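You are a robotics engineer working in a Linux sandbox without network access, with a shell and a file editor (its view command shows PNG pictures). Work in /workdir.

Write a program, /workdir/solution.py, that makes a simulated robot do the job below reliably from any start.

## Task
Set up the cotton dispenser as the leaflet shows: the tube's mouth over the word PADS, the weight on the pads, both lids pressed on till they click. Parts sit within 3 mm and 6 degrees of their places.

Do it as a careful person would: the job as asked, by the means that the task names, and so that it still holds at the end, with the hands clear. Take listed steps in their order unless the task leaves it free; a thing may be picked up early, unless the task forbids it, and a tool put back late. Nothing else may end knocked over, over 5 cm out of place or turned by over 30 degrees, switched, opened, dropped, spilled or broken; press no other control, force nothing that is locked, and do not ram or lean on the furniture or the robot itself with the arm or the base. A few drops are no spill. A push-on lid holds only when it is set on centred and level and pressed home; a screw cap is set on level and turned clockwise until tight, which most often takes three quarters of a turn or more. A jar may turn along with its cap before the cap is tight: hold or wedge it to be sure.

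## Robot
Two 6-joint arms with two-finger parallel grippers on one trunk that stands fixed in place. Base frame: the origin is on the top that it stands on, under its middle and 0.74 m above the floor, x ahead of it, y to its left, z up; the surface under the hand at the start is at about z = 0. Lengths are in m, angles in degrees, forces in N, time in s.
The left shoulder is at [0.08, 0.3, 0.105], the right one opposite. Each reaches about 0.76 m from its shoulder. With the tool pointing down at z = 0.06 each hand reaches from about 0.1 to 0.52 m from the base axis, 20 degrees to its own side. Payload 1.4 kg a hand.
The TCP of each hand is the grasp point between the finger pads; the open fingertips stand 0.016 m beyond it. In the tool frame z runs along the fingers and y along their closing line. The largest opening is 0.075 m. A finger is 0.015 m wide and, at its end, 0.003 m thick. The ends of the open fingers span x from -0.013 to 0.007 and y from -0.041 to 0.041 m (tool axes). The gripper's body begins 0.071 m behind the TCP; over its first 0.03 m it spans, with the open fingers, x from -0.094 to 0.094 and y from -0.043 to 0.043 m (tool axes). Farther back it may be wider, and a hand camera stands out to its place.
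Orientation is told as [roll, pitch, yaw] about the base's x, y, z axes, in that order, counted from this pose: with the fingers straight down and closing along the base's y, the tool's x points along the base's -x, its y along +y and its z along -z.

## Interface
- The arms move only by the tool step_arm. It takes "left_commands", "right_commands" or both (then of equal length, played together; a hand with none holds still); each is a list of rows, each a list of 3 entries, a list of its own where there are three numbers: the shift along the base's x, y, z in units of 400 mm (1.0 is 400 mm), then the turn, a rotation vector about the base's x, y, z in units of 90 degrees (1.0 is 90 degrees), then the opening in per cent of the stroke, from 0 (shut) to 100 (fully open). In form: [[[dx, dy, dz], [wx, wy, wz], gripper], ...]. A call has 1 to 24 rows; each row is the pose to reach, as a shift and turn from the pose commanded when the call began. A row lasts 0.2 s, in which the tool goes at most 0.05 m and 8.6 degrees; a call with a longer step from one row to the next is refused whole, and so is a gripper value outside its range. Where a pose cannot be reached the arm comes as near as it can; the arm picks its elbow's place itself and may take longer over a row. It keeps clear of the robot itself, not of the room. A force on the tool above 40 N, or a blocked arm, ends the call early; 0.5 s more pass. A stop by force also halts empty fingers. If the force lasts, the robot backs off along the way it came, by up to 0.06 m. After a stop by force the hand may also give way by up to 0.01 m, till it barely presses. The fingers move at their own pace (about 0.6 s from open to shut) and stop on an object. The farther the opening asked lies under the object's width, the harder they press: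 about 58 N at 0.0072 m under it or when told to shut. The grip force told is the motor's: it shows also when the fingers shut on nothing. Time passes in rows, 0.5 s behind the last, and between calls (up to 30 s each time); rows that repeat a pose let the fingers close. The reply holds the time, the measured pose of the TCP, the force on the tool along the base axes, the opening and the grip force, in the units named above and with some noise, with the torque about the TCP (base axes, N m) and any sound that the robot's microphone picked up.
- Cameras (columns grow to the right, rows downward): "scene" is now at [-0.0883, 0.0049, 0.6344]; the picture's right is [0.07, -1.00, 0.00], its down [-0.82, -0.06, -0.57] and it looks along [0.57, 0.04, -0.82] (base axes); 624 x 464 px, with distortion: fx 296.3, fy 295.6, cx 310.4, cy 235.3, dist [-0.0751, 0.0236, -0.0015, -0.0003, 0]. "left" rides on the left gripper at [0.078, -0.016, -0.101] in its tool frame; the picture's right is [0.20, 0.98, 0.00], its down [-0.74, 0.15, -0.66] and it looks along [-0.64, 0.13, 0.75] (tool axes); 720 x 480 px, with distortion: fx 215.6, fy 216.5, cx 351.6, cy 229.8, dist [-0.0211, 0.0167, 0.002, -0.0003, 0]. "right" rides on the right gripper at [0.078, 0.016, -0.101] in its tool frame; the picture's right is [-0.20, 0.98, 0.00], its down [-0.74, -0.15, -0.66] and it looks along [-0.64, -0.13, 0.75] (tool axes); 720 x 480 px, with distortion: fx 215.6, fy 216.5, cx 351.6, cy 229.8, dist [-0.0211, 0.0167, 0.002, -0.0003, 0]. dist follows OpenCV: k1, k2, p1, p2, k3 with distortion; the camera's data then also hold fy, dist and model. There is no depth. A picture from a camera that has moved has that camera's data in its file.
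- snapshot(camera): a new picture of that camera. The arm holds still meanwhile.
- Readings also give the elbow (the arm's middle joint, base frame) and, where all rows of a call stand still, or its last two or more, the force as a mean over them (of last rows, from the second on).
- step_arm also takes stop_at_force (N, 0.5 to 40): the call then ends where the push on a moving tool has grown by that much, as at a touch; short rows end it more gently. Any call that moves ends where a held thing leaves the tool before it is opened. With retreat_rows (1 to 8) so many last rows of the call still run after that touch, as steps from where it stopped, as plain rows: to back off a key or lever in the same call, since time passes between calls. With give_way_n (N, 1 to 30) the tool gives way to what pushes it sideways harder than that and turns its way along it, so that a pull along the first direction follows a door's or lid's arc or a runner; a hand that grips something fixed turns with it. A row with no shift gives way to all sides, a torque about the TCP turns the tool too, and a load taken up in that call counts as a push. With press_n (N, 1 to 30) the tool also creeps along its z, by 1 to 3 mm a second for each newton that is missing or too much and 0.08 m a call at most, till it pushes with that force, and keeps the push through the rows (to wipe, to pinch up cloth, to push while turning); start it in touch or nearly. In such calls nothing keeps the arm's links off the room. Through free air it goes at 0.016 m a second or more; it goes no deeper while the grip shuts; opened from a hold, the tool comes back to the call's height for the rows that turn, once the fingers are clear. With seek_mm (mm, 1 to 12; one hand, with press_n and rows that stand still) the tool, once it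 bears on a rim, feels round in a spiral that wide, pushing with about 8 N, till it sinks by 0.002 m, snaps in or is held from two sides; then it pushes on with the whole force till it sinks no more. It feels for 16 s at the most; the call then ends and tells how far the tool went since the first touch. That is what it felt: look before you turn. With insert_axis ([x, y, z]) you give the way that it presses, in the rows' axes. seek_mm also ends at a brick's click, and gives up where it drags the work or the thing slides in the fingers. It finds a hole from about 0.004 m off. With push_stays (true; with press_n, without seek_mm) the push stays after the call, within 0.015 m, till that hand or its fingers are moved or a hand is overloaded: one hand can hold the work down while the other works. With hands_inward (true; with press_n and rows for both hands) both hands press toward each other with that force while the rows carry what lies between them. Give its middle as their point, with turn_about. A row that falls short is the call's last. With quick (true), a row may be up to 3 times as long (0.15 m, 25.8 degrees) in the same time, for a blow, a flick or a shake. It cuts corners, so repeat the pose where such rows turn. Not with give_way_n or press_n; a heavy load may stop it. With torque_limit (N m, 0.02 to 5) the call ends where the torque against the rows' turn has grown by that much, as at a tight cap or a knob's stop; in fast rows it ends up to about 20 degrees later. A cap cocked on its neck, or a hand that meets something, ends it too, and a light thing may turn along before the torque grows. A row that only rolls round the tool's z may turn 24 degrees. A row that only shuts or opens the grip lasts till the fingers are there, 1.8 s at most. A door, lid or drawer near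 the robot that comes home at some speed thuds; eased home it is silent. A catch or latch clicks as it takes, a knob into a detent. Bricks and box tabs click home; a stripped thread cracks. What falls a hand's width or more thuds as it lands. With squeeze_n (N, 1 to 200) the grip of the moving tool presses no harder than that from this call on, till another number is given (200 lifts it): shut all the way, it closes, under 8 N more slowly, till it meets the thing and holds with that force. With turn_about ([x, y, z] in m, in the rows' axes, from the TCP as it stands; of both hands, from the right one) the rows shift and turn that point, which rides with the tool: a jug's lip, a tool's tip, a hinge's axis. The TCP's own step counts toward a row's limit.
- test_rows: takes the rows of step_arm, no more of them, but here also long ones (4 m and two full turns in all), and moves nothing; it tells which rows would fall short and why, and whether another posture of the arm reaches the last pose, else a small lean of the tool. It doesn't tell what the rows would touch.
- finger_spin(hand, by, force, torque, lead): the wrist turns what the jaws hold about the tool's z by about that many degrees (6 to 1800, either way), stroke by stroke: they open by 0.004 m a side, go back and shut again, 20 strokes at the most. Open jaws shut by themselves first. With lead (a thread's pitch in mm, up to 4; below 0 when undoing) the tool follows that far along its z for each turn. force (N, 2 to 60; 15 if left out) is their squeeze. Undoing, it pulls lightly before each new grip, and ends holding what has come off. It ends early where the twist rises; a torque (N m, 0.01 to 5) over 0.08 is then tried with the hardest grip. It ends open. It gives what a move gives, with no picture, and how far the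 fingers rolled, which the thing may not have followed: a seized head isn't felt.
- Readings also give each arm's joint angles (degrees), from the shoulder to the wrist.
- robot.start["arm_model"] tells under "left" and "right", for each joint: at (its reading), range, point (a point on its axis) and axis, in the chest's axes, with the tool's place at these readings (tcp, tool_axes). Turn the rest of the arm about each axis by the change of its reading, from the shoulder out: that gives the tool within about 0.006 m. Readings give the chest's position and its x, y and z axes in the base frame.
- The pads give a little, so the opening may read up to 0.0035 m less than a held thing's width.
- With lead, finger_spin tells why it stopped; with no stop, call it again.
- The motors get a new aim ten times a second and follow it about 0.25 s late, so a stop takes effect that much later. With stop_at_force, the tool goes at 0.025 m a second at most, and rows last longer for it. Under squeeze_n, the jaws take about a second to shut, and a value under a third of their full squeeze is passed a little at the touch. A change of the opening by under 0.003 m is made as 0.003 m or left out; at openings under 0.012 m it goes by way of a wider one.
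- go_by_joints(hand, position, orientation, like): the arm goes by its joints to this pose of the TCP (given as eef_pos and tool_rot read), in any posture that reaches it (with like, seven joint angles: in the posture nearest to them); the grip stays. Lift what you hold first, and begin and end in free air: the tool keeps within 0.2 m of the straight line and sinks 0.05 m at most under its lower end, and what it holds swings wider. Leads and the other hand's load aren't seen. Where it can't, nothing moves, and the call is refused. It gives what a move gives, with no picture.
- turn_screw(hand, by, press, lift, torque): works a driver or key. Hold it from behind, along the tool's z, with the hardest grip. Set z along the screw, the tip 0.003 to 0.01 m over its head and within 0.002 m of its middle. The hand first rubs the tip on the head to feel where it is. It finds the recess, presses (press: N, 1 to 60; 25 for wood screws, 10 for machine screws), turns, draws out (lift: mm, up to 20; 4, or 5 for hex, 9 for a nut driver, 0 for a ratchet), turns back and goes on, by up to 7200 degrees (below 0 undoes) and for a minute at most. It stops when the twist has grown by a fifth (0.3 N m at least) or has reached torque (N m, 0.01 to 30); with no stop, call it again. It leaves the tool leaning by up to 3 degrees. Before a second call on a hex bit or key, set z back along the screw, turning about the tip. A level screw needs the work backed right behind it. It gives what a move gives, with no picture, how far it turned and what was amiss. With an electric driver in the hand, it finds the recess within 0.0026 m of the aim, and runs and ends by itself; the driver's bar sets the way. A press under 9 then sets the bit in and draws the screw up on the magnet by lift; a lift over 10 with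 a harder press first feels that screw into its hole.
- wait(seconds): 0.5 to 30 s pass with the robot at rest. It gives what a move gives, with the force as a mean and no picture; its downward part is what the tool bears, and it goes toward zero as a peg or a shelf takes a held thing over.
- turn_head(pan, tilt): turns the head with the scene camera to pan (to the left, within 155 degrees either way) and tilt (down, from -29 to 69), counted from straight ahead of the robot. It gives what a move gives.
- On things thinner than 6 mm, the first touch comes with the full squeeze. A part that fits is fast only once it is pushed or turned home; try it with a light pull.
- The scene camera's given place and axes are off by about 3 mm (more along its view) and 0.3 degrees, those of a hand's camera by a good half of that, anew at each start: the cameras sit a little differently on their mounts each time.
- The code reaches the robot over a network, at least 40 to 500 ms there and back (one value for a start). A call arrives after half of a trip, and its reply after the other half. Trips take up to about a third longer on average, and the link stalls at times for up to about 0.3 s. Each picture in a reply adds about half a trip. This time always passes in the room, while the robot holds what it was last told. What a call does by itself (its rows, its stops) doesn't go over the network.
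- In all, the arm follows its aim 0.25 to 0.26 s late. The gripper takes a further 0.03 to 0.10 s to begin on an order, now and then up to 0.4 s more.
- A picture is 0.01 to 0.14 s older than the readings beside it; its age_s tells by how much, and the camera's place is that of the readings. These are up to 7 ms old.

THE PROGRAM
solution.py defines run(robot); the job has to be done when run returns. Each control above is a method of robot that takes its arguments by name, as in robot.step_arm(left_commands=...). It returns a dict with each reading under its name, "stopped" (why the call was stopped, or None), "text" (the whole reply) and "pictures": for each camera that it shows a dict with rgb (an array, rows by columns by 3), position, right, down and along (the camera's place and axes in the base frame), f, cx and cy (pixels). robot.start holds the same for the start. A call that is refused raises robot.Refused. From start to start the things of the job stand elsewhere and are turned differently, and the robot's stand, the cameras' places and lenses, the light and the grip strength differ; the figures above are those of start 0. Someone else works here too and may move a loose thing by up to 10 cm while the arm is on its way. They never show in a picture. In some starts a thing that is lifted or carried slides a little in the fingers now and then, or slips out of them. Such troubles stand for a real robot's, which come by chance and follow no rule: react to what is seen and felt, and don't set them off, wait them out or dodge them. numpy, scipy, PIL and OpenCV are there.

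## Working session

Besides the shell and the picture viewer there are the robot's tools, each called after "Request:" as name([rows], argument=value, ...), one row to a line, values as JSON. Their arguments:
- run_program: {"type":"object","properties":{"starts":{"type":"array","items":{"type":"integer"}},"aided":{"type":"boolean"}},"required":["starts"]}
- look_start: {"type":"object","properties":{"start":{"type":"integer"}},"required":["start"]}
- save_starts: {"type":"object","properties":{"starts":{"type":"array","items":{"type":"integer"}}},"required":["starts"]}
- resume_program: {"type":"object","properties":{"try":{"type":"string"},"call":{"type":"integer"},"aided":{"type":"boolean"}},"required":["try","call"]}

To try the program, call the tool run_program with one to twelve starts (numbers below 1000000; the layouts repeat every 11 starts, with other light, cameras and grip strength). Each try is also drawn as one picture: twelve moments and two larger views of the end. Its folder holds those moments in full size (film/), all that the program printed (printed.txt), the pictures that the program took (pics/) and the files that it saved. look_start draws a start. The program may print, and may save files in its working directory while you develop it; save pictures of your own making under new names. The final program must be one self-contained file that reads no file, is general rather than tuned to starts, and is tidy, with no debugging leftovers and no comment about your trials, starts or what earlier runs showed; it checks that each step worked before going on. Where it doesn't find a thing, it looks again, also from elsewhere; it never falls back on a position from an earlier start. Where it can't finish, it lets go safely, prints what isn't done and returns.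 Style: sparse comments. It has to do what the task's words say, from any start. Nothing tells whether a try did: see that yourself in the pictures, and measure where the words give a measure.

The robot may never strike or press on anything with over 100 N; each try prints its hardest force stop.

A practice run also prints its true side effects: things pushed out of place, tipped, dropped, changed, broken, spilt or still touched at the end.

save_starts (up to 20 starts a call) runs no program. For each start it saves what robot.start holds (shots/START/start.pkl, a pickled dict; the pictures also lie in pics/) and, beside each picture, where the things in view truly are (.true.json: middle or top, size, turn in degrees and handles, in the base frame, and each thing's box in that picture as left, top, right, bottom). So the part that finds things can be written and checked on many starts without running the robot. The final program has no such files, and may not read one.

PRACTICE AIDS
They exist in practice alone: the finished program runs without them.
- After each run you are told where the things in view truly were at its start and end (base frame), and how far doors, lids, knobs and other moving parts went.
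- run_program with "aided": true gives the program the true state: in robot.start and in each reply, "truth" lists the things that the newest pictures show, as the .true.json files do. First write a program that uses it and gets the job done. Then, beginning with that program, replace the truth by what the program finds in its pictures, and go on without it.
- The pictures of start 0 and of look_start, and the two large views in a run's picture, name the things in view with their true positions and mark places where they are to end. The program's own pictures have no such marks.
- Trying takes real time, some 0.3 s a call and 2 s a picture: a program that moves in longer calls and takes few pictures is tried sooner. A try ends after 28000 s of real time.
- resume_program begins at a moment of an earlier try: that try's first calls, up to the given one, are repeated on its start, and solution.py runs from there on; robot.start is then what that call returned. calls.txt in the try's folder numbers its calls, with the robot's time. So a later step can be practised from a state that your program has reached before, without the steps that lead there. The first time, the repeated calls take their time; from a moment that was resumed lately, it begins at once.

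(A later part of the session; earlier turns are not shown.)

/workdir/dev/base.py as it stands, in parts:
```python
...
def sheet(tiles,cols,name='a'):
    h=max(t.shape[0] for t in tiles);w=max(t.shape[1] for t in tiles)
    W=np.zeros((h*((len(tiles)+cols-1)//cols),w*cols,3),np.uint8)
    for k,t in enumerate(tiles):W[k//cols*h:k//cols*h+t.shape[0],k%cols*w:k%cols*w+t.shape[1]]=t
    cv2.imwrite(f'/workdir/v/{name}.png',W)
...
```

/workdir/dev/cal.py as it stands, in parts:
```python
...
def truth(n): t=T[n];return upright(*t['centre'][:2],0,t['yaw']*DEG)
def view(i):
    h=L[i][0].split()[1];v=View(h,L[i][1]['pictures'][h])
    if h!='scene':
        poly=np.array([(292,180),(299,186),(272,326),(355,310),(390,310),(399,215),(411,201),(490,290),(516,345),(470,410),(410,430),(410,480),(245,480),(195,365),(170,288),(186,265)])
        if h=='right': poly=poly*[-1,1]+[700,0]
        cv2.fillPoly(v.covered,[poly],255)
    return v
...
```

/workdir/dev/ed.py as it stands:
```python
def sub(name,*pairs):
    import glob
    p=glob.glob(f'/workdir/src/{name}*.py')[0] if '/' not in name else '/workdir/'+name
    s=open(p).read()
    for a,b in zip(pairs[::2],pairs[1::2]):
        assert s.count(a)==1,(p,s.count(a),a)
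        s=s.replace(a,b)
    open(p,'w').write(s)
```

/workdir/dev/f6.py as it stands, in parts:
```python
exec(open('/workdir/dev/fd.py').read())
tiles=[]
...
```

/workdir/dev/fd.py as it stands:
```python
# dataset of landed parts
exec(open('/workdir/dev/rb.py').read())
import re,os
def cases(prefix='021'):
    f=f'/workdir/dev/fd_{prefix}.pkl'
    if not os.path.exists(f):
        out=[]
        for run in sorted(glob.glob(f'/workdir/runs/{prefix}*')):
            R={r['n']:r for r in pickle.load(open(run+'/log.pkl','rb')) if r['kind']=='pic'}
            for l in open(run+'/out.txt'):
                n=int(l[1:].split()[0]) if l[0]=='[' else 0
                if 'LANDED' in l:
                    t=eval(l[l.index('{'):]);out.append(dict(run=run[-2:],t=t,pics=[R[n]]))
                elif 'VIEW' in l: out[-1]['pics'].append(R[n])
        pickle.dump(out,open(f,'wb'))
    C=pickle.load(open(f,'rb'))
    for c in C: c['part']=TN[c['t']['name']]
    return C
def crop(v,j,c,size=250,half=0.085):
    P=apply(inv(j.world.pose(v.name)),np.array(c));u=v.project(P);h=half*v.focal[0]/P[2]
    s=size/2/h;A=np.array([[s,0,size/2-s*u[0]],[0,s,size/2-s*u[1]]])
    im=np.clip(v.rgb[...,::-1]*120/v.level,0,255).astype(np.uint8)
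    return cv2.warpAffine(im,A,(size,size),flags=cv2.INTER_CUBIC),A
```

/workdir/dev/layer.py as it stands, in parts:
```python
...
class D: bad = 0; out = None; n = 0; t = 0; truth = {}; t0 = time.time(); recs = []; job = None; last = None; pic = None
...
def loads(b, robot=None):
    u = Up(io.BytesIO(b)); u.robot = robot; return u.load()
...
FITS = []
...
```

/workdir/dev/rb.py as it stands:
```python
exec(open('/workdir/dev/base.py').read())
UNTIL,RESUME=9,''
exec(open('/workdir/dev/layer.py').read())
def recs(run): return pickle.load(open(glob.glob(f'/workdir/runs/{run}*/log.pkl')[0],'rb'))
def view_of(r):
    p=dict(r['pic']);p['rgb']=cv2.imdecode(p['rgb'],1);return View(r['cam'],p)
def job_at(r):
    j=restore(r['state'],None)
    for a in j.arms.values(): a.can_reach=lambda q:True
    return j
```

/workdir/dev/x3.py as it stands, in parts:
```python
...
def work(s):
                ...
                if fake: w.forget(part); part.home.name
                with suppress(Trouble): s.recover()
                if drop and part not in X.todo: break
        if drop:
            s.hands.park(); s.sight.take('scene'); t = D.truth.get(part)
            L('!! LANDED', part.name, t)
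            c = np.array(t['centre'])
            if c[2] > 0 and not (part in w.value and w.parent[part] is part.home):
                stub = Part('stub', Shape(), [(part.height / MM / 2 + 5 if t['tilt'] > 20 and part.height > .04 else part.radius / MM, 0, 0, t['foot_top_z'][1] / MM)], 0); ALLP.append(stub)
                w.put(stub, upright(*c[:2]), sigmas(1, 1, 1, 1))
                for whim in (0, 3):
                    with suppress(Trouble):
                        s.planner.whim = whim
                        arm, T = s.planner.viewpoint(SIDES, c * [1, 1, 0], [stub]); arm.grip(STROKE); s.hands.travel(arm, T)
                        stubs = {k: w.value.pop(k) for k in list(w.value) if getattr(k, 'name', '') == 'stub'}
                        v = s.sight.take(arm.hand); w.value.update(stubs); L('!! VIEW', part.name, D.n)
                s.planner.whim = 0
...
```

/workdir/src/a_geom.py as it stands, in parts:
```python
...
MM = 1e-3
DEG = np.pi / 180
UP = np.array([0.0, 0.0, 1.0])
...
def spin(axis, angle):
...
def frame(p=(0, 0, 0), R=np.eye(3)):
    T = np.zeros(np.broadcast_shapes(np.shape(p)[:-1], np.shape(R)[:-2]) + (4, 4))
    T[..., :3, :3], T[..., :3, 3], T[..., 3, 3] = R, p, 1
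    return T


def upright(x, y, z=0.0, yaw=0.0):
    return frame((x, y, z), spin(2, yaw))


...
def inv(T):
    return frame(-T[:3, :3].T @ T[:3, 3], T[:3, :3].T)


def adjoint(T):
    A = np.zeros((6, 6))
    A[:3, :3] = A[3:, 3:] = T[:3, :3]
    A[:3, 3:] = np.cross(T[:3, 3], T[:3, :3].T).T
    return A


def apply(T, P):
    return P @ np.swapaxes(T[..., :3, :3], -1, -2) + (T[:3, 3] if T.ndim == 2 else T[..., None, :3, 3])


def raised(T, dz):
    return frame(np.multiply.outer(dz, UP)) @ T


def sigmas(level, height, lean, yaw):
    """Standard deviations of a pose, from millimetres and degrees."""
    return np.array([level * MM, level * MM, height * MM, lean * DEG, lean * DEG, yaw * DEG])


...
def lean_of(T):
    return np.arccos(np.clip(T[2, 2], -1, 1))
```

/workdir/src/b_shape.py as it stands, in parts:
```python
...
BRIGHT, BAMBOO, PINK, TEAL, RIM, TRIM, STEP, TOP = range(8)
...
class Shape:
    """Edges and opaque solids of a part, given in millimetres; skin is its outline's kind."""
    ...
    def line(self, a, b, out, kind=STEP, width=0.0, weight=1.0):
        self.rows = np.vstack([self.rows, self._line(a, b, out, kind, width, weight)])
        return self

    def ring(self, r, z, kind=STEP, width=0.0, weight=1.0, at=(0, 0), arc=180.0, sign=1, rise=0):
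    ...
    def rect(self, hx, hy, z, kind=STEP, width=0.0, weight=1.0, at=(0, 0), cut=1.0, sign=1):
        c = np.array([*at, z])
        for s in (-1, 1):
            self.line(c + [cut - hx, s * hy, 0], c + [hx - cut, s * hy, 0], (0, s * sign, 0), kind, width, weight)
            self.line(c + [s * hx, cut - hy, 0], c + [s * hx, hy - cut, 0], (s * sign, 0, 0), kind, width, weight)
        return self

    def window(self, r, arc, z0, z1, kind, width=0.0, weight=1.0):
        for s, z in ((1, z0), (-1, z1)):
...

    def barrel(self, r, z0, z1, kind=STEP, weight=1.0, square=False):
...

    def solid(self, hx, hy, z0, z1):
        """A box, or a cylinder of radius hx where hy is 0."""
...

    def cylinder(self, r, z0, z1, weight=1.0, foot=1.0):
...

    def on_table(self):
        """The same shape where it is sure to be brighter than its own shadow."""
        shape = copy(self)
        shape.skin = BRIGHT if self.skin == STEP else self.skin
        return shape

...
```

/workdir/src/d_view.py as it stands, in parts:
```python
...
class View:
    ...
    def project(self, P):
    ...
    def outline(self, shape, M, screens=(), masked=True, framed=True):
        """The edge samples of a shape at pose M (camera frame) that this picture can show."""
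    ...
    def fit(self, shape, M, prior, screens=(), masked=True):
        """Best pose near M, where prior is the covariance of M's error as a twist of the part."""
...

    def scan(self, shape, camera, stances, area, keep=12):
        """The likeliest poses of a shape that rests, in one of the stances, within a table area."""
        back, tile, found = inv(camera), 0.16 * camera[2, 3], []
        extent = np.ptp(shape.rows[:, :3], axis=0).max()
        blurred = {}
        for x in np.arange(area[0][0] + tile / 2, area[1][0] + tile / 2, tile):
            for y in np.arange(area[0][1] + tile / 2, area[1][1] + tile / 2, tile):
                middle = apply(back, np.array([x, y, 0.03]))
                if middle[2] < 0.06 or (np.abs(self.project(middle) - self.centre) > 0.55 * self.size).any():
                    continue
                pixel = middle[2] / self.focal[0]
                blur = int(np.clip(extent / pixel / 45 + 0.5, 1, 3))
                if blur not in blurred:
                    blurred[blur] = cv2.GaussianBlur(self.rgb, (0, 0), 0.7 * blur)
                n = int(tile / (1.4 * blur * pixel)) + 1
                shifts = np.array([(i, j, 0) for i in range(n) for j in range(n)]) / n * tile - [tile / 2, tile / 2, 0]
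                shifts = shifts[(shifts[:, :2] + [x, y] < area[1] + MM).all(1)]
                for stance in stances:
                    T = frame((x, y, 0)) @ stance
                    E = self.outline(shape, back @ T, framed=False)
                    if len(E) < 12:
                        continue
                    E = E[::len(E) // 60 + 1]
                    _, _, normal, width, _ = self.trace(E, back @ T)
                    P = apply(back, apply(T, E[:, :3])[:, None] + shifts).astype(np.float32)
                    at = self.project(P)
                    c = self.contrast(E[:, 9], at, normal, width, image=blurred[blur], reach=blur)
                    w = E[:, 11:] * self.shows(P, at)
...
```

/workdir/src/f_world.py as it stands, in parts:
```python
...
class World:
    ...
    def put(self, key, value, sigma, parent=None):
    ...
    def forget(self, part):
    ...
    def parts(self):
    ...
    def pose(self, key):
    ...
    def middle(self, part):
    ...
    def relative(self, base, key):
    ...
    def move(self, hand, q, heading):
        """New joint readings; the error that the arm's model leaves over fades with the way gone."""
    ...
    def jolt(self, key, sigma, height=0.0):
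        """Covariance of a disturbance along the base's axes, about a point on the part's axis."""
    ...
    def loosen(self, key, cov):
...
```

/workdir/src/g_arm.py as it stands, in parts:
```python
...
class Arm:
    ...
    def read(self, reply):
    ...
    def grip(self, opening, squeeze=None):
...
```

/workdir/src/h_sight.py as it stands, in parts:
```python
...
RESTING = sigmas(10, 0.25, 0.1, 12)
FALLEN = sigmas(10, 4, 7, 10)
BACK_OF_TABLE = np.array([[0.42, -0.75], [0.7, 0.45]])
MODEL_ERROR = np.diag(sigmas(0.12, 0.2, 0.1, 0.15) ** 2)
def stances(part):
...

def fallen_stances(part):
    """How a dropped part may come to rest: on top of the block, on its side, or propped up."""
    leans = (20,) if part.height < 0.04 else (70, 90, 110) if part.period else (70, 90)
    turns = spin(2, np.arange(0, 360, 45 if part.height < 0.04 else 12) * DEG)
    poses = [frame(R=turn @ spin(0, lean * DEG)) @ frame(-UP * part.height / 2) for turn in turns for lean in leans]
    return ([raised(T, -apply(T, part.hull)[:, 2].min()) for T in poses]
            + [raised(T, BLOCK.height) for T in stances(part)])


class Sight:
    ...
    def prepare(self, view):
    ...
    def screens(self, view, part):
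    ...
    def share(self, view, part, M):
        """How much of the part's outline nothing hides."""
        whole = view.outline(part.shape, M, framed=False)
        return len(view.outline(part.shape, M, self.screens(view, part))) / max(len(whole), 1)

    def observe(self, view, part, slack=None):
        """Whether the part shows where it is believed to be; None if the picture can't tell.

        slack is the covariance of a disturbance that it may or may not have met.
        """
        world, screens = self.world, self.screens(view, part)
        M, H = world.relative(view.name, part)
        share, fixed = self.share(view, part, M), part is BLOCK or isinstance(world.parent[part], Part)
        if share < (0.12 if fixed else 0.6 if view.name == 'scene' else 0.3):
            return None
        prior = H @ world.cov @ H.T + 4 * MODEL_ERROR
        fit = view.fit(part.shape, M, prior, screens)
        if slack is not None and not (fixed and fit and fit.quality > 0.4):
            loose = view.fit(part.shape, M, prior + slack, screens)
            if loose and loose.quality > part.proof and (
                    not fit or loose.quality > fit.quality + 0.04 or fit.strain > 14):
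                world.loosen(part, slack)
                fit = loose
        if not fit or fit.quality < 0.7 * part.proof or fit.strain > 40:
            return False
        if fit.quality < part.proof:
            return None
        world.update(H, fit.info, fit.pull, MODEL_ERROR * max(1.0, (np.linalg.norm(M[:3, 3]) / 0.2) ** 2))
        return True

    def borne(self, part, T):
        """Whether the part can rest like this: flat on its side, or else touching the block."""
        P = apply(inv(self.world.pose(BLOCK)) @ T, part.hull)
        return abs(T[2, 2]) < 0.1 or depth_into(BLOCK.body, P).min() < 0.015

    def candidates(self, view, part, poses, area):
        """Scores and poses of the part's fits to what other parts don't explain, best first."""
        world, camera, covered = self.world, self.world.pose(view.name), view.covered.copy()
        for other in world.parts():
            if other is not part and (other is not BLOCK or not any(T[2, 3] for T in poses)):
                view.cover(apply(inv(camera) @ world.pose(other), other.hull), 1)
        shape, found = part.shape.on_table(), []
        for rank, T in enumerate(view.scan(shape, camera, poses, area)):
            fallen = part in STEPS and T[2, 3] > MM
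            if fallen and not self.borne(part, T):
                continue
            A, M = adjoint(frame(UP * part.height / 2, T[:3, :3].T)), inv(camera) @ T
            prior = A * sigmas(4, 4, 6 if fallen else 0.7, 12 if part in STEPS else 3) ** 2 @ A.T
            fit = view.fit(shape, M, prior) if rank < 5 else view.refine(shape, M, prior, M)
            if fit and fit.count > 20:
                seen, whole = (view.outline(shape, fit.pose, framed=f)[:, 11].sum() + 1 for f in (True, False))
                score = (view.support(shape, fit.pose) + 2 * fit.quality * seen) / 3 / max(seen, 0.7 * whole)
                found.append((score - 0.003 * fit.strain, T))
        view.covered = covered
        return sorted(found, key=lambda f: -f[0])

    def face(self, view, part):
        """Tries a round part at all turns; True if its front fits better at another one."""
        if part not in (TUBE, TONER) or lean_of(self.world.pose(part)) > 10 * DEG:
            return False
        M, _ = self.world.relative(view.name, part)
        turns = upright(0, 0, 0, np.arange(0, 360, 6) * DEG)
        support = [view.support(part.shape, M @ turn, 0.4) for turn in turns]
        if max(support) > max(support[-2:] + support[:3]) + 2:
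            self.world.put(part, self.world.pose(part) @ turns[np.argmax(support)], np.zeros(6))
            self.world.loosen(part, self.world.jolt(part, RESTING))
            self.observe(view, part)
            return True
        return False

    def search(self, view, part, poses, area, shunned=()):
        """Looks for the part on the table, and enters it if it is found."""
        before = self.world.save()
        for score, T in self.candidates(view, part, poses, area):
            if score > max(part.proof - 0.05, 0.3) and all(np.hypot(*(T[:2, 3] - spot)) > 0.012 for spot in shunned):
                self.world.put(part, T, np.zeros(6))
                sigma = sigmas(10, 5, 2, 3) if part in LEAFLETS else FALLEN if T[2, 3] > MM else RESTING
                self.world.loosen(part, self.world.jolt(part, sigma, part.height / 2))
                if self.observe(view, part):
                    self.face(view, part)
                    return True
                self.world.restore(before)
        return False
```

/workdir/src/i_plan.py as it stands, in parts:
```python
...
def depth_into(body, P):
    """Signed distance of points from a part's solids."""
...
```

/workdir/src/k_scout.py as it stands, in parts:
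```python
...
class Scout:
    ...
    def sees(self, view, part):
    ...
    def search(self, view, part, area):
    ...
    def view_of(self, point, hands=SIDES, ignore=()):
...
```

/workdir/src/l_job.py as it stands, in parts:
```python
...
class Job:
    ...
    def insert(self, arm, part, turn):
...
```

View /workdir/v/a.png

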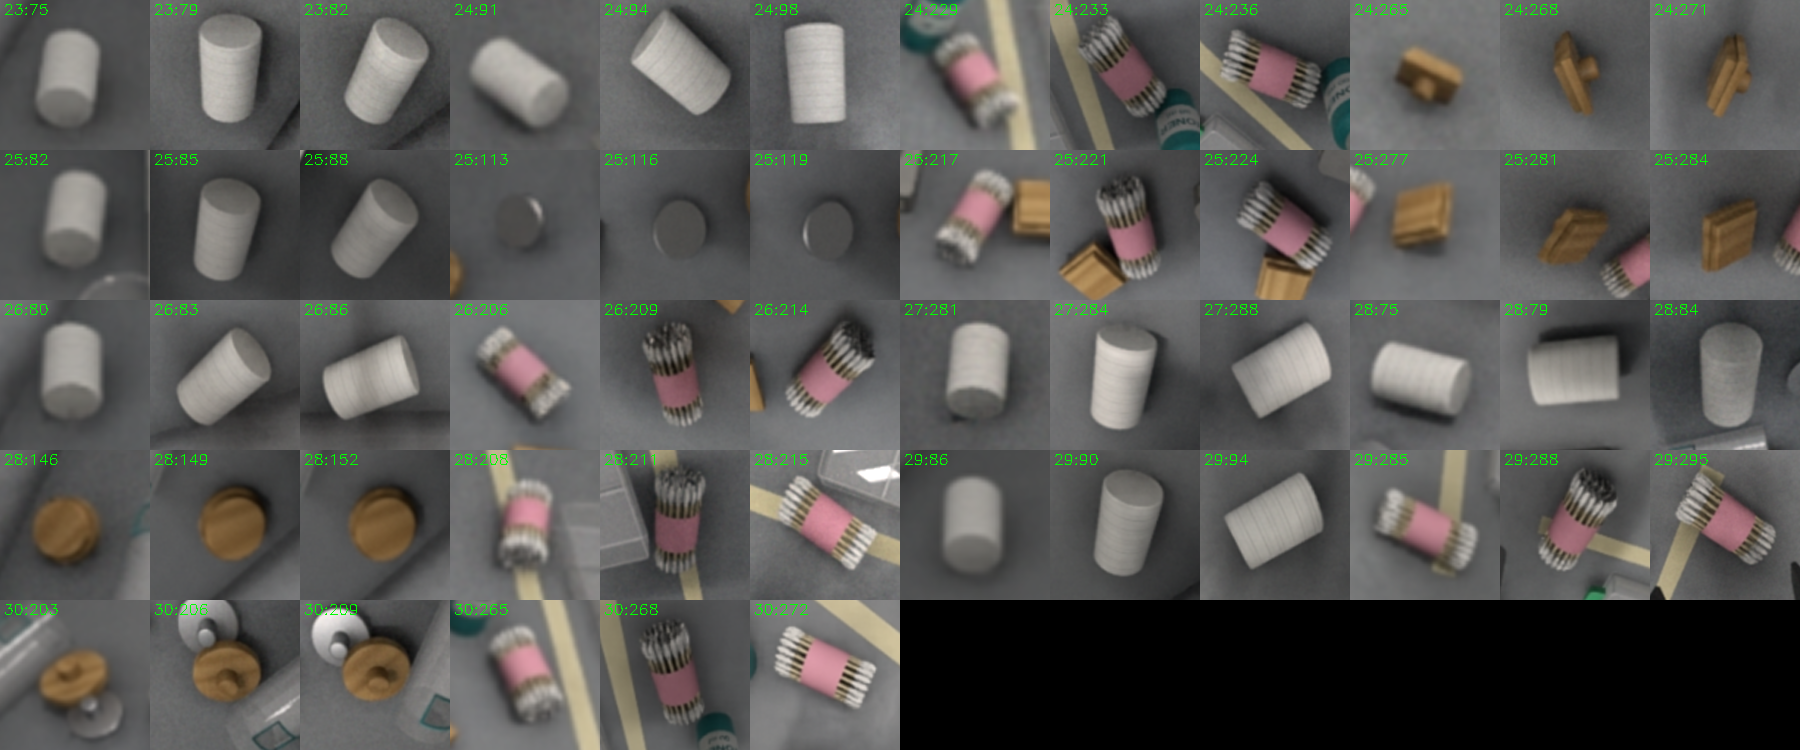

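```bash
cd /workdir && python - <<'E'
import sys; sys.path.insert(0,'dev')
from ed import sub
sub('b_','''    def on_table(self):''','''    def drum(self, r, z0, z1):
        return self.ring(r, z0).ring(r, z1).barrel(r, z0, z1).solid(r, 0, z0, z1)

    def box(self, h, z0, z1):
        for x, y in product((-h, h), repeat=2):
            self.line((x, y, z0 + 1), (x, y, z1 - 1), (x, y, 0))
        return self.rect(h, h, z0).rect(h, h, z1).solid(h, h, z0, z1)

    def on_table(self):''')
open('src/c_parts.py','w').write('''class Grip:
    """A way to hold a part, given in millimetres and degrees.

    tip: height of the fingertips. width: between the jaws. slant: of the fingers to the part's axis.
    lean: of the part when it is put down from this grip.
    """

    def __init__(self, tip, width, slant=0, lean=0):
        self.tip, self.width, self.slant, self.lean = tip * MM, width * MM, slant * DEG, lean * DEG


class Part:
    """What is known of a part beforehand, given in millimetres, degrees and newtons.

    body: solids for collision checks. period: the turn after which it looks the same, 0 if round.
    home, seat: the part that takes it, and its place there. entry: height of that part's opening.
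    play: room to each side there. grips: the usual one, and one for when it lies upside down.
    fallen, leans: how it looks and how it leans when it has fallen over.
    """

    def __init__(self, name, shape, body, period, home=None, seat=(0, 0, 0), entry=0,
                 play=0, squeeze=0, grips=(None,), fallen=None, leans=(90,)):
        self.name, self.shape, self.body, self.period = name, shape, np.array(body) * MM, period * DEG
        self.home, self.seat, self.entry, self.play = home, frame(np.array(seat) * MM), entry * MM, play * MM
        self.squeeze, self.grips, self.grip = squeeze, grips, grips[0]
        self.fallen, self.leans = fallen or shape, np.array(leans) * DEG
        self.height, self.radius = self.body[:, 3].max(), np.hypot(*self.body[:, :2].T).max()
        self.screen = shape if shape.solids else fallen or Shape().solid(*body[0])
        a = np.arange(8) * np.pi / 4
        around = np.c_[np.cos(a), np.sin(a)]
        self.hull = np.array([(*p, z) for hx, hy, z0, z1 in self.body for z in np.linspace(z0, z1, 3)
                              for p in (around.round() * [hx, hy] if hy else around * hx)])

    def shape_at(self, T):
        return self.fallen if lean_of(T) > 45 * DEG else self.shape

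    def grip_at(self, T):
        return self.grips[-1] if lean_of(T) > 120 * DEG else self.grip

    def leaning(self, lean):
        """Its pose on the table at that lean, with its middle over the origin."""
        T = frame(R=spin(0, lean)) @ frame(-UP * self.height / 2)
        return raised(T, -apply(T, self.hull)[:, 2].min())


def block_shape():
    shape = Shape(6).rect(102, 46, 28, TOP, cut=6).rect(102, 46, 0.4, cut=6, weight=0.3).solid(102, 46, 0, 28)
    shape.ring(27.8, 28, BRIGHT, at=(-61.5, -0.4), sign=-1).ring(19.8, 28, BRIGHT, at=(66.25, -0.4), sign=-1)
    shape.rect(24.9, 24.9, 28, BRIGHT, at=(6.4, -0.4), sign=-1)
    for z, out in ((6.1, -1), (22.3, 1)):
        shape.line((-92, -46.2, z), (92, -46.2, z), (0, 0, out), BRIGHT, weight=0.5)
    return shape


def mouth():
    return Shape().window(26.95, 43.3, 18.7, 44.6, TRIM, 1.6, 1.3)


def knob():
    return Shape(3, BAMBOO).cylinder(8.7, 15, 27.7, 0.4, 0.5)


def band():
    shape = Shape(3).ring(17.2, 22.5, PINK, rise=-1).ring(17.2, 51.7, PINK, rise=1)
    return shape.barrel(17.2, 22.5, 51.7, PINK).solid(17.2, 0, 3, 70)


LEAFLETS = [Part('leaflet', Shape(10).rect(210, 148.5, 0, BRIGHT), [(212, 150, -40, 0)], 360) for _ in range(2)]
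LEAFLET_STANCE = frame((0, 0, 0.138), spin(0, 58.7 * DEG))
BLOCK = Part('block', block_shape(), [(102, 46, 0, 28)], 360)
TUBE = Part(
    'tube', mouth().ring(25.4, 118.2, RIM, 2.4).barrel(26.95, 6, 112, BRIGHT, 0.4).ring(24.35, 18.1, BRIGHT, weight=0.4),
    [(27, 0, 0, 118)], 360, BLOCK, (-61.5, -0.4, 14), entry=28, play=0.8, squeeze=30,
    grips=[Grip(94, 54), Grip(18, 54, 120, 90)], fallen=Shape(5).drum(27, 0, 118), leans=(90, 180))
PADS = Part(
    'pad stack', Shape().cylinder(22.4, 2.3, 65.3, foot=0.7),
    [(22.5, 0, 0, 66)], 0, TUBE, (0, 0, 18), entry=118, play=1.6, squeeze=20,
    grips=[Grip(50, 45)], fallen=Shape().drum(22.4, 0.5, 65.3))
WEIGHT = Part(
    'weight', Shape(3).ring(22.45, 7.3).solid(22.45, 0, 7.05, 7.3).solid(5.5, 0, 7.3, 22)
    .ring(6.6, 23, TOP, weight=0.4).solid(6.6, 0, 22, 23),
    [(23, 0, 0, 8), (7, 0, 8, 23)], 0, TUBE, (0, 0, 84), entry=118, play=1.3, squeeze=40,
    grips=[Grip(11, 13), Grip(0, 45, 75, 45)], fallen=Shape(3).ring(22.45, 0).solid(22.45, 0, 0, 0.3), leans=(135,))
ROUND_LID = Part(
    'round lid', knob().cylinder(26.8, 7.9, 15.2).cylinder(23.4, 3, 7.9, 0.4),
    [(27, 0, 0, 15), (8, 0, 15, 28)], 0, TUBE, (0, 0, 110.7), entry=118, play=1.2, squeeze=40,
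    grips=[Grip(16.5, 16), Grip(5, 54, 75, 45)], leans=(145,))
JAR = Part(
    'jar', Shape(5).rect(22.55, 22.55, 88, RIM, 1.8).barrel(23.25, 5, 84, BRIGHT, 0.5, True)
    .rect(20.65, 20.65, 6.5, BRIGHT, weight=0.5),
    [(24, 24, 0, 88)], 90, BLOCK, (6.4, -0.4, 14), entry=28, play=0.9, squeeze=30,
    grips=[Grip(64, 48), Grip(16, 48, 120, 90)], fallen=Shape(5).box(24, 0, 88), leans=(90, 180))
BUDS = Part(
    'bud sheaf', band(),
    [(18, 0, 0, 73)], 0, JAR, (0, 0, 6), entry=88, play=2.5, squeeze=20,
    grips=[Grip(52, 35)], fallen=band().barrel(17.2, 3, 13, BRIGHT).barrel(17.2, 61, 71, BRIGHT))
SQUARE_LID = Part(
    'square lid', knob().rect(23.9, 23.9, 14.9, TOP).rect(23.9, 23.9, 8.2).solid(23.9, 23.9, 8.2, 14.9)
    .rect(20.8, 20.8, 3, weight=0.4).solid(20.8, 20.8, 3, 8.2),
    [(24, 24, 0, 15), (8, 0, 15, 28)], 90, JAR, (0, 0, 80.5), entry=88, play=1.2, squeeze=40,
    grips=[Grip(16.5, 16), Grip(5, 48, 75, 45)], leans=(90, 142))
TONER = Part(
    'toner', Shape().ring(18.6, 2.3, TEAL).barrel(18.6, 3, 74, TEAL).solid(18.6, 0, 2.3, 76)
    .cylinder(11.85, 86.8, 106).window(18.7, 68.6, 28, 62.5, TEAL),
    [(19, 0, 0, 84), (12, 0, 84, 106)], 360, BLOCK, (66.25, -0.4, 14), entry=28, play=0.8, squeeze=40,
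    grips=[Grip(88, 24)])
STEPS = (TUBE, PADS, WEIGHT, ROUND_LID, JAR, BUDS, SQUARE_LID, TONER)
LIDS = (ROUND_LID, SQUARE_LID)
TWO_ENDED = (TUBE, PADS, JAR, BUDS)


''')
sub('b_','''    def drum(self''','''    def proof(self):
        """The quality of fit that shows the part to be there; clear parts are faint."""
        return 0.45 if self.solids else 0.27

    def drum(self''')
sub('d_','''    def scan(self, shape, camera, stances, area, keep=12):
        """The likeliest poses of a shape that rests, in one of the stances, within a table area."""''','''    def scan(self, part, camera, stances, area, keep=12):
        """The likeliest poses of a part that rests, in one of the stances, within a table area."""''',
'np.ptp(shape.rows','np.ptp(part.shape.rows','E = self.outline(shape, back @ T, framed=False)','E = self.outline(part.shape_at(T).on_table(), back @ T, framed=False)')
sub('h_','''FALLEN = sigmas(10, 4, 7, 10)
''','''LYING = sigmas(10, 1, 1.5, 12)
PROPPED = sigmas(10, 4, 7, 12)
''','''def fallen_stances(part):
    """How a dropped part may come to rest: on top of the block, on its side, or propped up."""
    leans = (20,) if part.height < 0.04 else (70, 90, 110) if part.period else (70, 90)
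    turns = spin(2, np.arange(0, 360, 45 if part.height < 0.04 else 12) * DEG)
    poses = [frame(R=turn @ spin(0, lean * DEG)) @ frame(-UP * part.height / 2) for turn in turns for lean in leans]
    return ([raised(T, -apply(T, part.hull)[:, 2].min()) for T in poses]
            + [raised(T, BLOCK.height) for T in stances(part)])
''','''def fallen_stances(part, propped):
    """How a dropped part may come to rest: on top of the block, fallen over, or propped on something."""
    low = part.height < 0.04
    poses = [raised(T, BLOCK.height) for T in stances(part)[::2]]
    for lean in np.r_[part.leans / DEG, ((15,) if low else (70, 110) if part is TONER else (70,)) * propped].round():
        period = {90: 180, 180: 90}.get(lean, 360) if part in TWO_ENDED else 360
        poses += [upright(0, 0, 0, a * DEG) @ part.leaning(lean * DEG) for a in range(0, period, 24 if low else 12)]
    return poses


def freedom(part, T):
    """How far a part that seems to rest at T may be off that pose."""
    if part in LEAFLETS:
        return sigmas(10, 5, 2, 3)
    if T[2, 3] < MM:
        return RESTING
    return LYING if np.abs(lean_of(T) - part.leans).min() < 3 * DEG else PROPPED


def end_for_end(part):
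    return frame(UP * part.height, spin(0, np.pi))
''','''        whole = view.outline(part.shape, M, framed=False)
        return len(view.outline(part.shape, M, self.screens(view, part))) / max(len(whole), 1)
''','''        shape = part.shape_at(self.world.pose(view.name) @ M)
        return len(view.outline(shape, M, self.screens(view, part))) / max(len(view.outline(shape, M, framed=False)), 1)
''','''        world, screens = self.world, self.screens(view, part)
''','''        world, screens, shape = self.world, self.screens(view, part), part.shape_at(self.world.pose(part))
''','fit = view.fit(part.shape, M, prior, screens)','fit = view.fit(shape, M, prior, screens)',
'''view.fit(part.shape, M, prior + slack, screens)
            if loose and loose.quality > part.proof and (''','''view.fit(shape, M, prior + slack, screens)
            if loose and loose.quality > shape.proof() and (''','0.7 * part.proof','0.7 * shape.proof()','if fit.quality < part.proof:','if fit.quality < shape.proof():',
'''    def borne(self, part, T):
        """Whether the part can rest like this: flat on its side, or else touching the block."""
        P = apply(inv(self.world.pose(BLOCK)) @ T, part.hull)
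        return abs(T[2, 2]) < 0.1 or depth_into(BLOCK.body, P).min() < 0.015
''','''    def touches(self, part, T):
        return any(depth_into(other.body, apply(inv(self.world.pose(other)) @ T, part.hull)).min() < 0.012
                   for other in self.world.parts() if other is not part)
''','''        shape, found = part.shape.on_table(), []
        for rank, T in enumerate(view.scan(shape, camera, poses, area)):
            fallen = part in STEPS and T[2, 3] > MM
            if fallen and not self.borne(part, T):
                continue
            A, M = adjoint(frame(UP * part.height / 2, T[:3, :3].T)), inv(camera) @ T
            prior = A * sigmas(4, 4, 6 if fallen else 0.7, 12 if part in STEPS else 3) ** 2 @ A.T
''','''        found = []
        for rank, T in enumerate(view.scan(part, camera, poses, area)):
            if freedom(part, T) is PROPPED and not self.touches(part, T):
                continue
            shape, M = part.shape_at(T).on_table(), inv(camera) @ T
            A = adjoint(frame(UP * part.height / 2, T[:3, :3].T))
            prior = A * sigmas(4, 4, max(0.7, freedom(part, T)[3] / DEG), 12 if part in STEPS else 3) ** 2 @ A.T
''','''                found.append((score - 0.003 * fit.strain, T))
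''','''                found.append((score - 0.003 * fit.strain - max(shape.proof() - 0.05, 0.3), T))
''','''        """Tries a round part at all turns; True if its front fits better at another one."""
        if part not in (TUBE, TONER) or lean_of(self.world.pose(part)) > 10 * DEG:
            return False
        M, _ = self.world.relative(view.name, part)
        turns = upright(0, 0, 0, np.arange(0, 360, 6) * DEG)
        support = [view.support(part.shape, M @ turn, 0.4) for turn in turns]
        if max(support) > max(support[-2:] + support[:3]) + 2:
            self.world.put(part, self.world.pose(part) @ turns[np.argmax(support)], np.zeros(6))
            self.world.loosen(part, self.world.jolt(part, RESTING))
            self.observe(view, part)
            return True
        return False
''','''        """Tries the part in all poses with the same outline; True if it fits better in another one."""
        T, M = self.world.pose(part), self.world.relative(view.name, part)[0]
        turns = upright(0, 0, 0, np.arange(-12, 348, 6) * DEG if part in (TUBE, TONER) else np.zeros(5))
        if part in (TUBE, JAR) and lean_of(T) > 45 * DEG:
            turns = np.r_[turns, turns @ end_for_end(part)]
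        support = [view.support(part.shape, M @ turn, 0.4 * (part is not JAR)) for turn in turns]
        if max(support) > max(support[:5]) + 2:
            self.enter(view, part, T @ turns[np.argmax(support)])
            return True
        return False

    def enter(self, view, part, T):
        self.world.put(part, T, np.zeros(6))
        self.world.loosen(part, self.world.jolt(part, freedom(part, T), part.height / 2))
        return self.observe(view, part)
''','''            if score > max(part.proof - 0.05, 0.3) and all(np.hypot(*(T[:2, 3] - spot)) > 0.012 for spot in shunned):
                self.world.put(part, T, np.zeros(6))
                sigma = sigmas(10, 5, 2, 3) if part in LEAFLETS else FALLEN if T[2, 3] > MM else RESTING
                self.world.loosen(part, self.world.jolt(part, sigma, part.height / 2))
                if self.observe(view, part):
''','''            if score > 0 and all(np.hypot(*(T[:2, 3] - spot)) > 0.012 for spot in shunned):
                if self.enter(view, part, T):
''')
E
cat > dev/f7.py <<'E'
exec(open('/workdir/dev/fd.py').read())
tiles=[]
D.out=sys.stdout if len(sys.argv)>5 else None
for c in cases():
    part=c['part']
    if part.name.startswith(tuple(sys.argv[1].split(','))) and (c['t']['tilt']>10 or c['t']['foot_top_z'][0]>.01):
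        j=job_at(c['pics'][0]);j.world.forget(part);j.scout.dropped[part]=0;out=[]
        for k in list(j.world.value):
            if isinstance(k,str) and k.startswith('stub'): j.world.value.pop(k)
        for i,r in enumerate(c['pics']):
            o=job_at(r);D.truth=loads(r['truth']);D.pic=D.n=r['n'];cen=D.truth[part]['centre']
            for h,a in j.arms.items():
                a.q,a.width,a.heading,a.pose=o.arms[h].q,o.arms[h].width,o.arms[h].heading,o.arms[h].pose;j.world.move(h,a.q,a.heading)
            v=j.sight.prepare(view_of(r));t0=time.time();FITS.clear()
            if part not in j.world.value:
                ok=j.sight.search(v,part,stances(part)+fallen_stances(part,c['t']['tilt']<80),np.array(cen[:2])+[[-.15],[.15]]);f='S'
            else:
                ok=j.scout.sees(v,part);f='F' if ok and j.sight.face(v,part) else ''
            im,A=crop(v,j,cen,int(sys.argv[2]),float(sys.argv[3]))
            if part in j.world.value:
                M=j.world.relative(v.name,part)[0];T=j.world.pose(part)
                for u in v.project(apply(M,v.outline(part.shape_at(T),M)[:,:3])): cv2.circle(im,tuple((A@np.r_[u,1]*8).astype(int)),6,(0,255,255),-1,cv2.LINE_AA,3)
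                cv2.circle(im,tuple((A@np.r_[v.project(apply(M,UP*part.height)),1]).astype(int)),3,(0,0,255),-1)
                out.append('%s%s q%.2f %s l%.0f %.0fs'%(f,ok,max([x.quality for x in FITS[-2:] if x],default=0),((j.world.middle(part)-cen)/MM).round().astype(int),lean_of(T)/DEG,time.time()-t0))
            else: out.append('-')
            cv2.putText(im,'%s:%d'%(c['run'],r['n']),(3,14),0,.5,(0,255,0));tiles.append(im)
        print(c['run'],part.name,c['t']['tilt'],' | '.join(out),flush=True)
sheet(tiles,int(sys.argv[4]),os.environ.get('O','a'))
E
(O=b python dev/f7.py pad,bud,wei,rou,squ 150 0.06 12 > /tmp/b.txt 2>&1 &) ; python dev/f7.py tube,jar,ton 200 0.08 9; sleep 20; cat /tmp/b.txt
```

```text
23 tube 90 STrue q0.49 [-6 -2  0] l91 3s | True q0.46 [-5  0  0] l90 0s | True q0.54 [-5  0  0] l90 0s
23 jar 90 STrue q0.65 [ 1 -1 -1] l91 3s | True q0.80 [ 6 -1 -3] l91 0s | FTrue q0.57 [ 6 -5 -3] l88 0s
23 toner 90 STrue q0.55 [1 0 0] l91 4s | True q0.68 [1 0 0] l90 0s | True q0.59 [0 0 0] l90 0s
24 jar 90 - | STrue q0.55 [-4 -1 -1] l90 5s | None q0.45 [-4 -1 -1] l90 0s
24 toner 90 - | STrue q0.65 [-4  2  0] l90 7s | True q0.71 [-5  2  0] l90 0s
25 jar 90 STrue q0.60 [121 -49   0] l91 2s | None q0.36 [121 -49   0] l91 0s | None q0.43 [121 -49   0] l91 0s
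25 toner 90 STrue q0.63 [8 1 0] l88 2s | None q0.41 [8 1 0] l88 0s | True q0.55 [8 1 1] l88 0s
26 toner 90 STrue q0.51 [6 0 0] l90 3s | FTrue q0.69 [ 6  1 -1] l90 0s | True q0.66 [ 6  1 -1] l90 0s
27 toner 90 - | STrue q0.69 [ 7  1 -3] l87 6s | True q0.61 [ 7  1 -3] l87 0s
28 tube 90 - | STrue q0.52 [-4  1 -1] l90 5s | True q0.54 [-4  2 -1] l90 0s
28 toner 90 STrue q0.56 [-2  1  1] l88 4s | True q0.52 [-2  1  1] l89 0s | FTrue q0.65 [-2  1  1] l88 0s
29 tube 90 STrue q0.67 [-151  -43    0] l89 3s | None q0.00 [-151  -43    0] l89 0s | None q0.00 [-151  -43    0] l89 0s
30 tube 90 STrue q0.65 [-7 -5  0] l93 3s | FTrue q0.64 [-1  1  0] l90 0s | FTrue q0.73 [-1  3  0] l90 0s
30 toner 90 STrue q0.59 [1 0 0] l90 4s | True q0.57 [1 0 0] l90 0s | True q0.60 [1 0 0] l90 0s
23 pad stack 89 STrue q0.69 [-4  4  0] l89 1s | True q0.77 [-4  4  0] l87 0s | True q0.87 [-4  4  0] l87 0s
23 bud sheaf 0 - | - | -
24 pad stack 90 STrue q0.72 [-7  2  0] l89 1s | True q0.79 [-8  2  1] l89 0s | True q0.70 [-8  2  1] l89 0s
24 bud sheaf 90 STrue q0.68 [-4 -1  0] l90 1s | True q0.69 [-5 -1  0] l89 0s | True q0.74 [-5 -1  0] l90 0s
24 square lid 90 STrue q0.58 [ 3 -4  0] l92 3s | None q0.45 [ 3 -4  0] l92 0s | None q0.44 [ 3 -4  0] l92 0s
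25 pad stack 89 STrue q0.69 [7 3 0] l89 1s | True q0.80 [7 3 0] l87 0s | True q0.83 [7 3 0] l87 0s
25 weight 135 STrue q0.62 [ 23 -79   2] l135 1s | True q0.48 [ 19 -77   1] l136 0s | None q0.43 [ 19 -77   1] l136 0s
25 bud sheaf 90 STrue q0.72 [6 2 0] l90 1s | True q0.71 [6 2 1] l90 0s | True q0.77 [6 2 1] l90 0s
25 square lid 142 STrue q0.89 [9 2 0] l143 2s | True q0.61 [8 2 0] l143 0s | True q0.64 [8 2 0] l143 0s
26 pad stack 89 STrue q0.74 [4 4 0] l89 1s | True q0.84 [4 4 0] l88 0s | True q0.74 [4 4 0] l88 0s
26 bud sheaf 90 STrue q0.74 [2 1 0] l90 1s | True q0.66 [2 1 0] l91 0s | True q0.64 [2 1 0] l91 0s
27 pad stack 90 STrue q0.62 [ 4 -1  0] l89 1s | True q0.75 [ 5 -1  0] l88 0s | True q0.75 [ 5 -1  0] l88 0s
28 pad stack 90 STrue q0.80 [-3  2  0] l89 1s | True q0.76 [-4  2  1] l89 0s | True q0.75 [-3  2  1] l89 0s
28 round lid 145 STrue q0.61 [-4  5  0] l145 1s | True q0.59 [-3  6  0] l146 0s | True q0.61 [-4  6  0] l147 0s
28 bud sheaf 90 STrue q0.58 [-1  0  0] l90 1s | True q0.66 [-2  1  1] l90 0s | True q0.77 [-2  0  1] l90 0s
28 square lid 0 STrue q0.68 [ 13   1 -26] l142 4s | True q0.73 [ 12   0 -25] l142 0s | True q0.63 [ 12   0 -25] l142 0s
29 pad stack 89 STrue q0.68 [0 2 0] l89 1s | True q0.84 [ 0  3 -1] l87 0s | True q0.83 [0 2 0] l87 0s
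29 bud sheaf 90 STrue q0.73 [-2  0  0] l90 1s | True q0.68 [-2  0  0] l90 0s | True q0.77 [-3  0  0] l90 0s
30 round lid 13 - | - | -
30 bud sheaf 90 STrue q0.71 [ 1 -2  0] l90 1s | True q0.69 [ 1 -2  0] l90 0s | True q0.86 [ 1 -2  0] l90 0s
```

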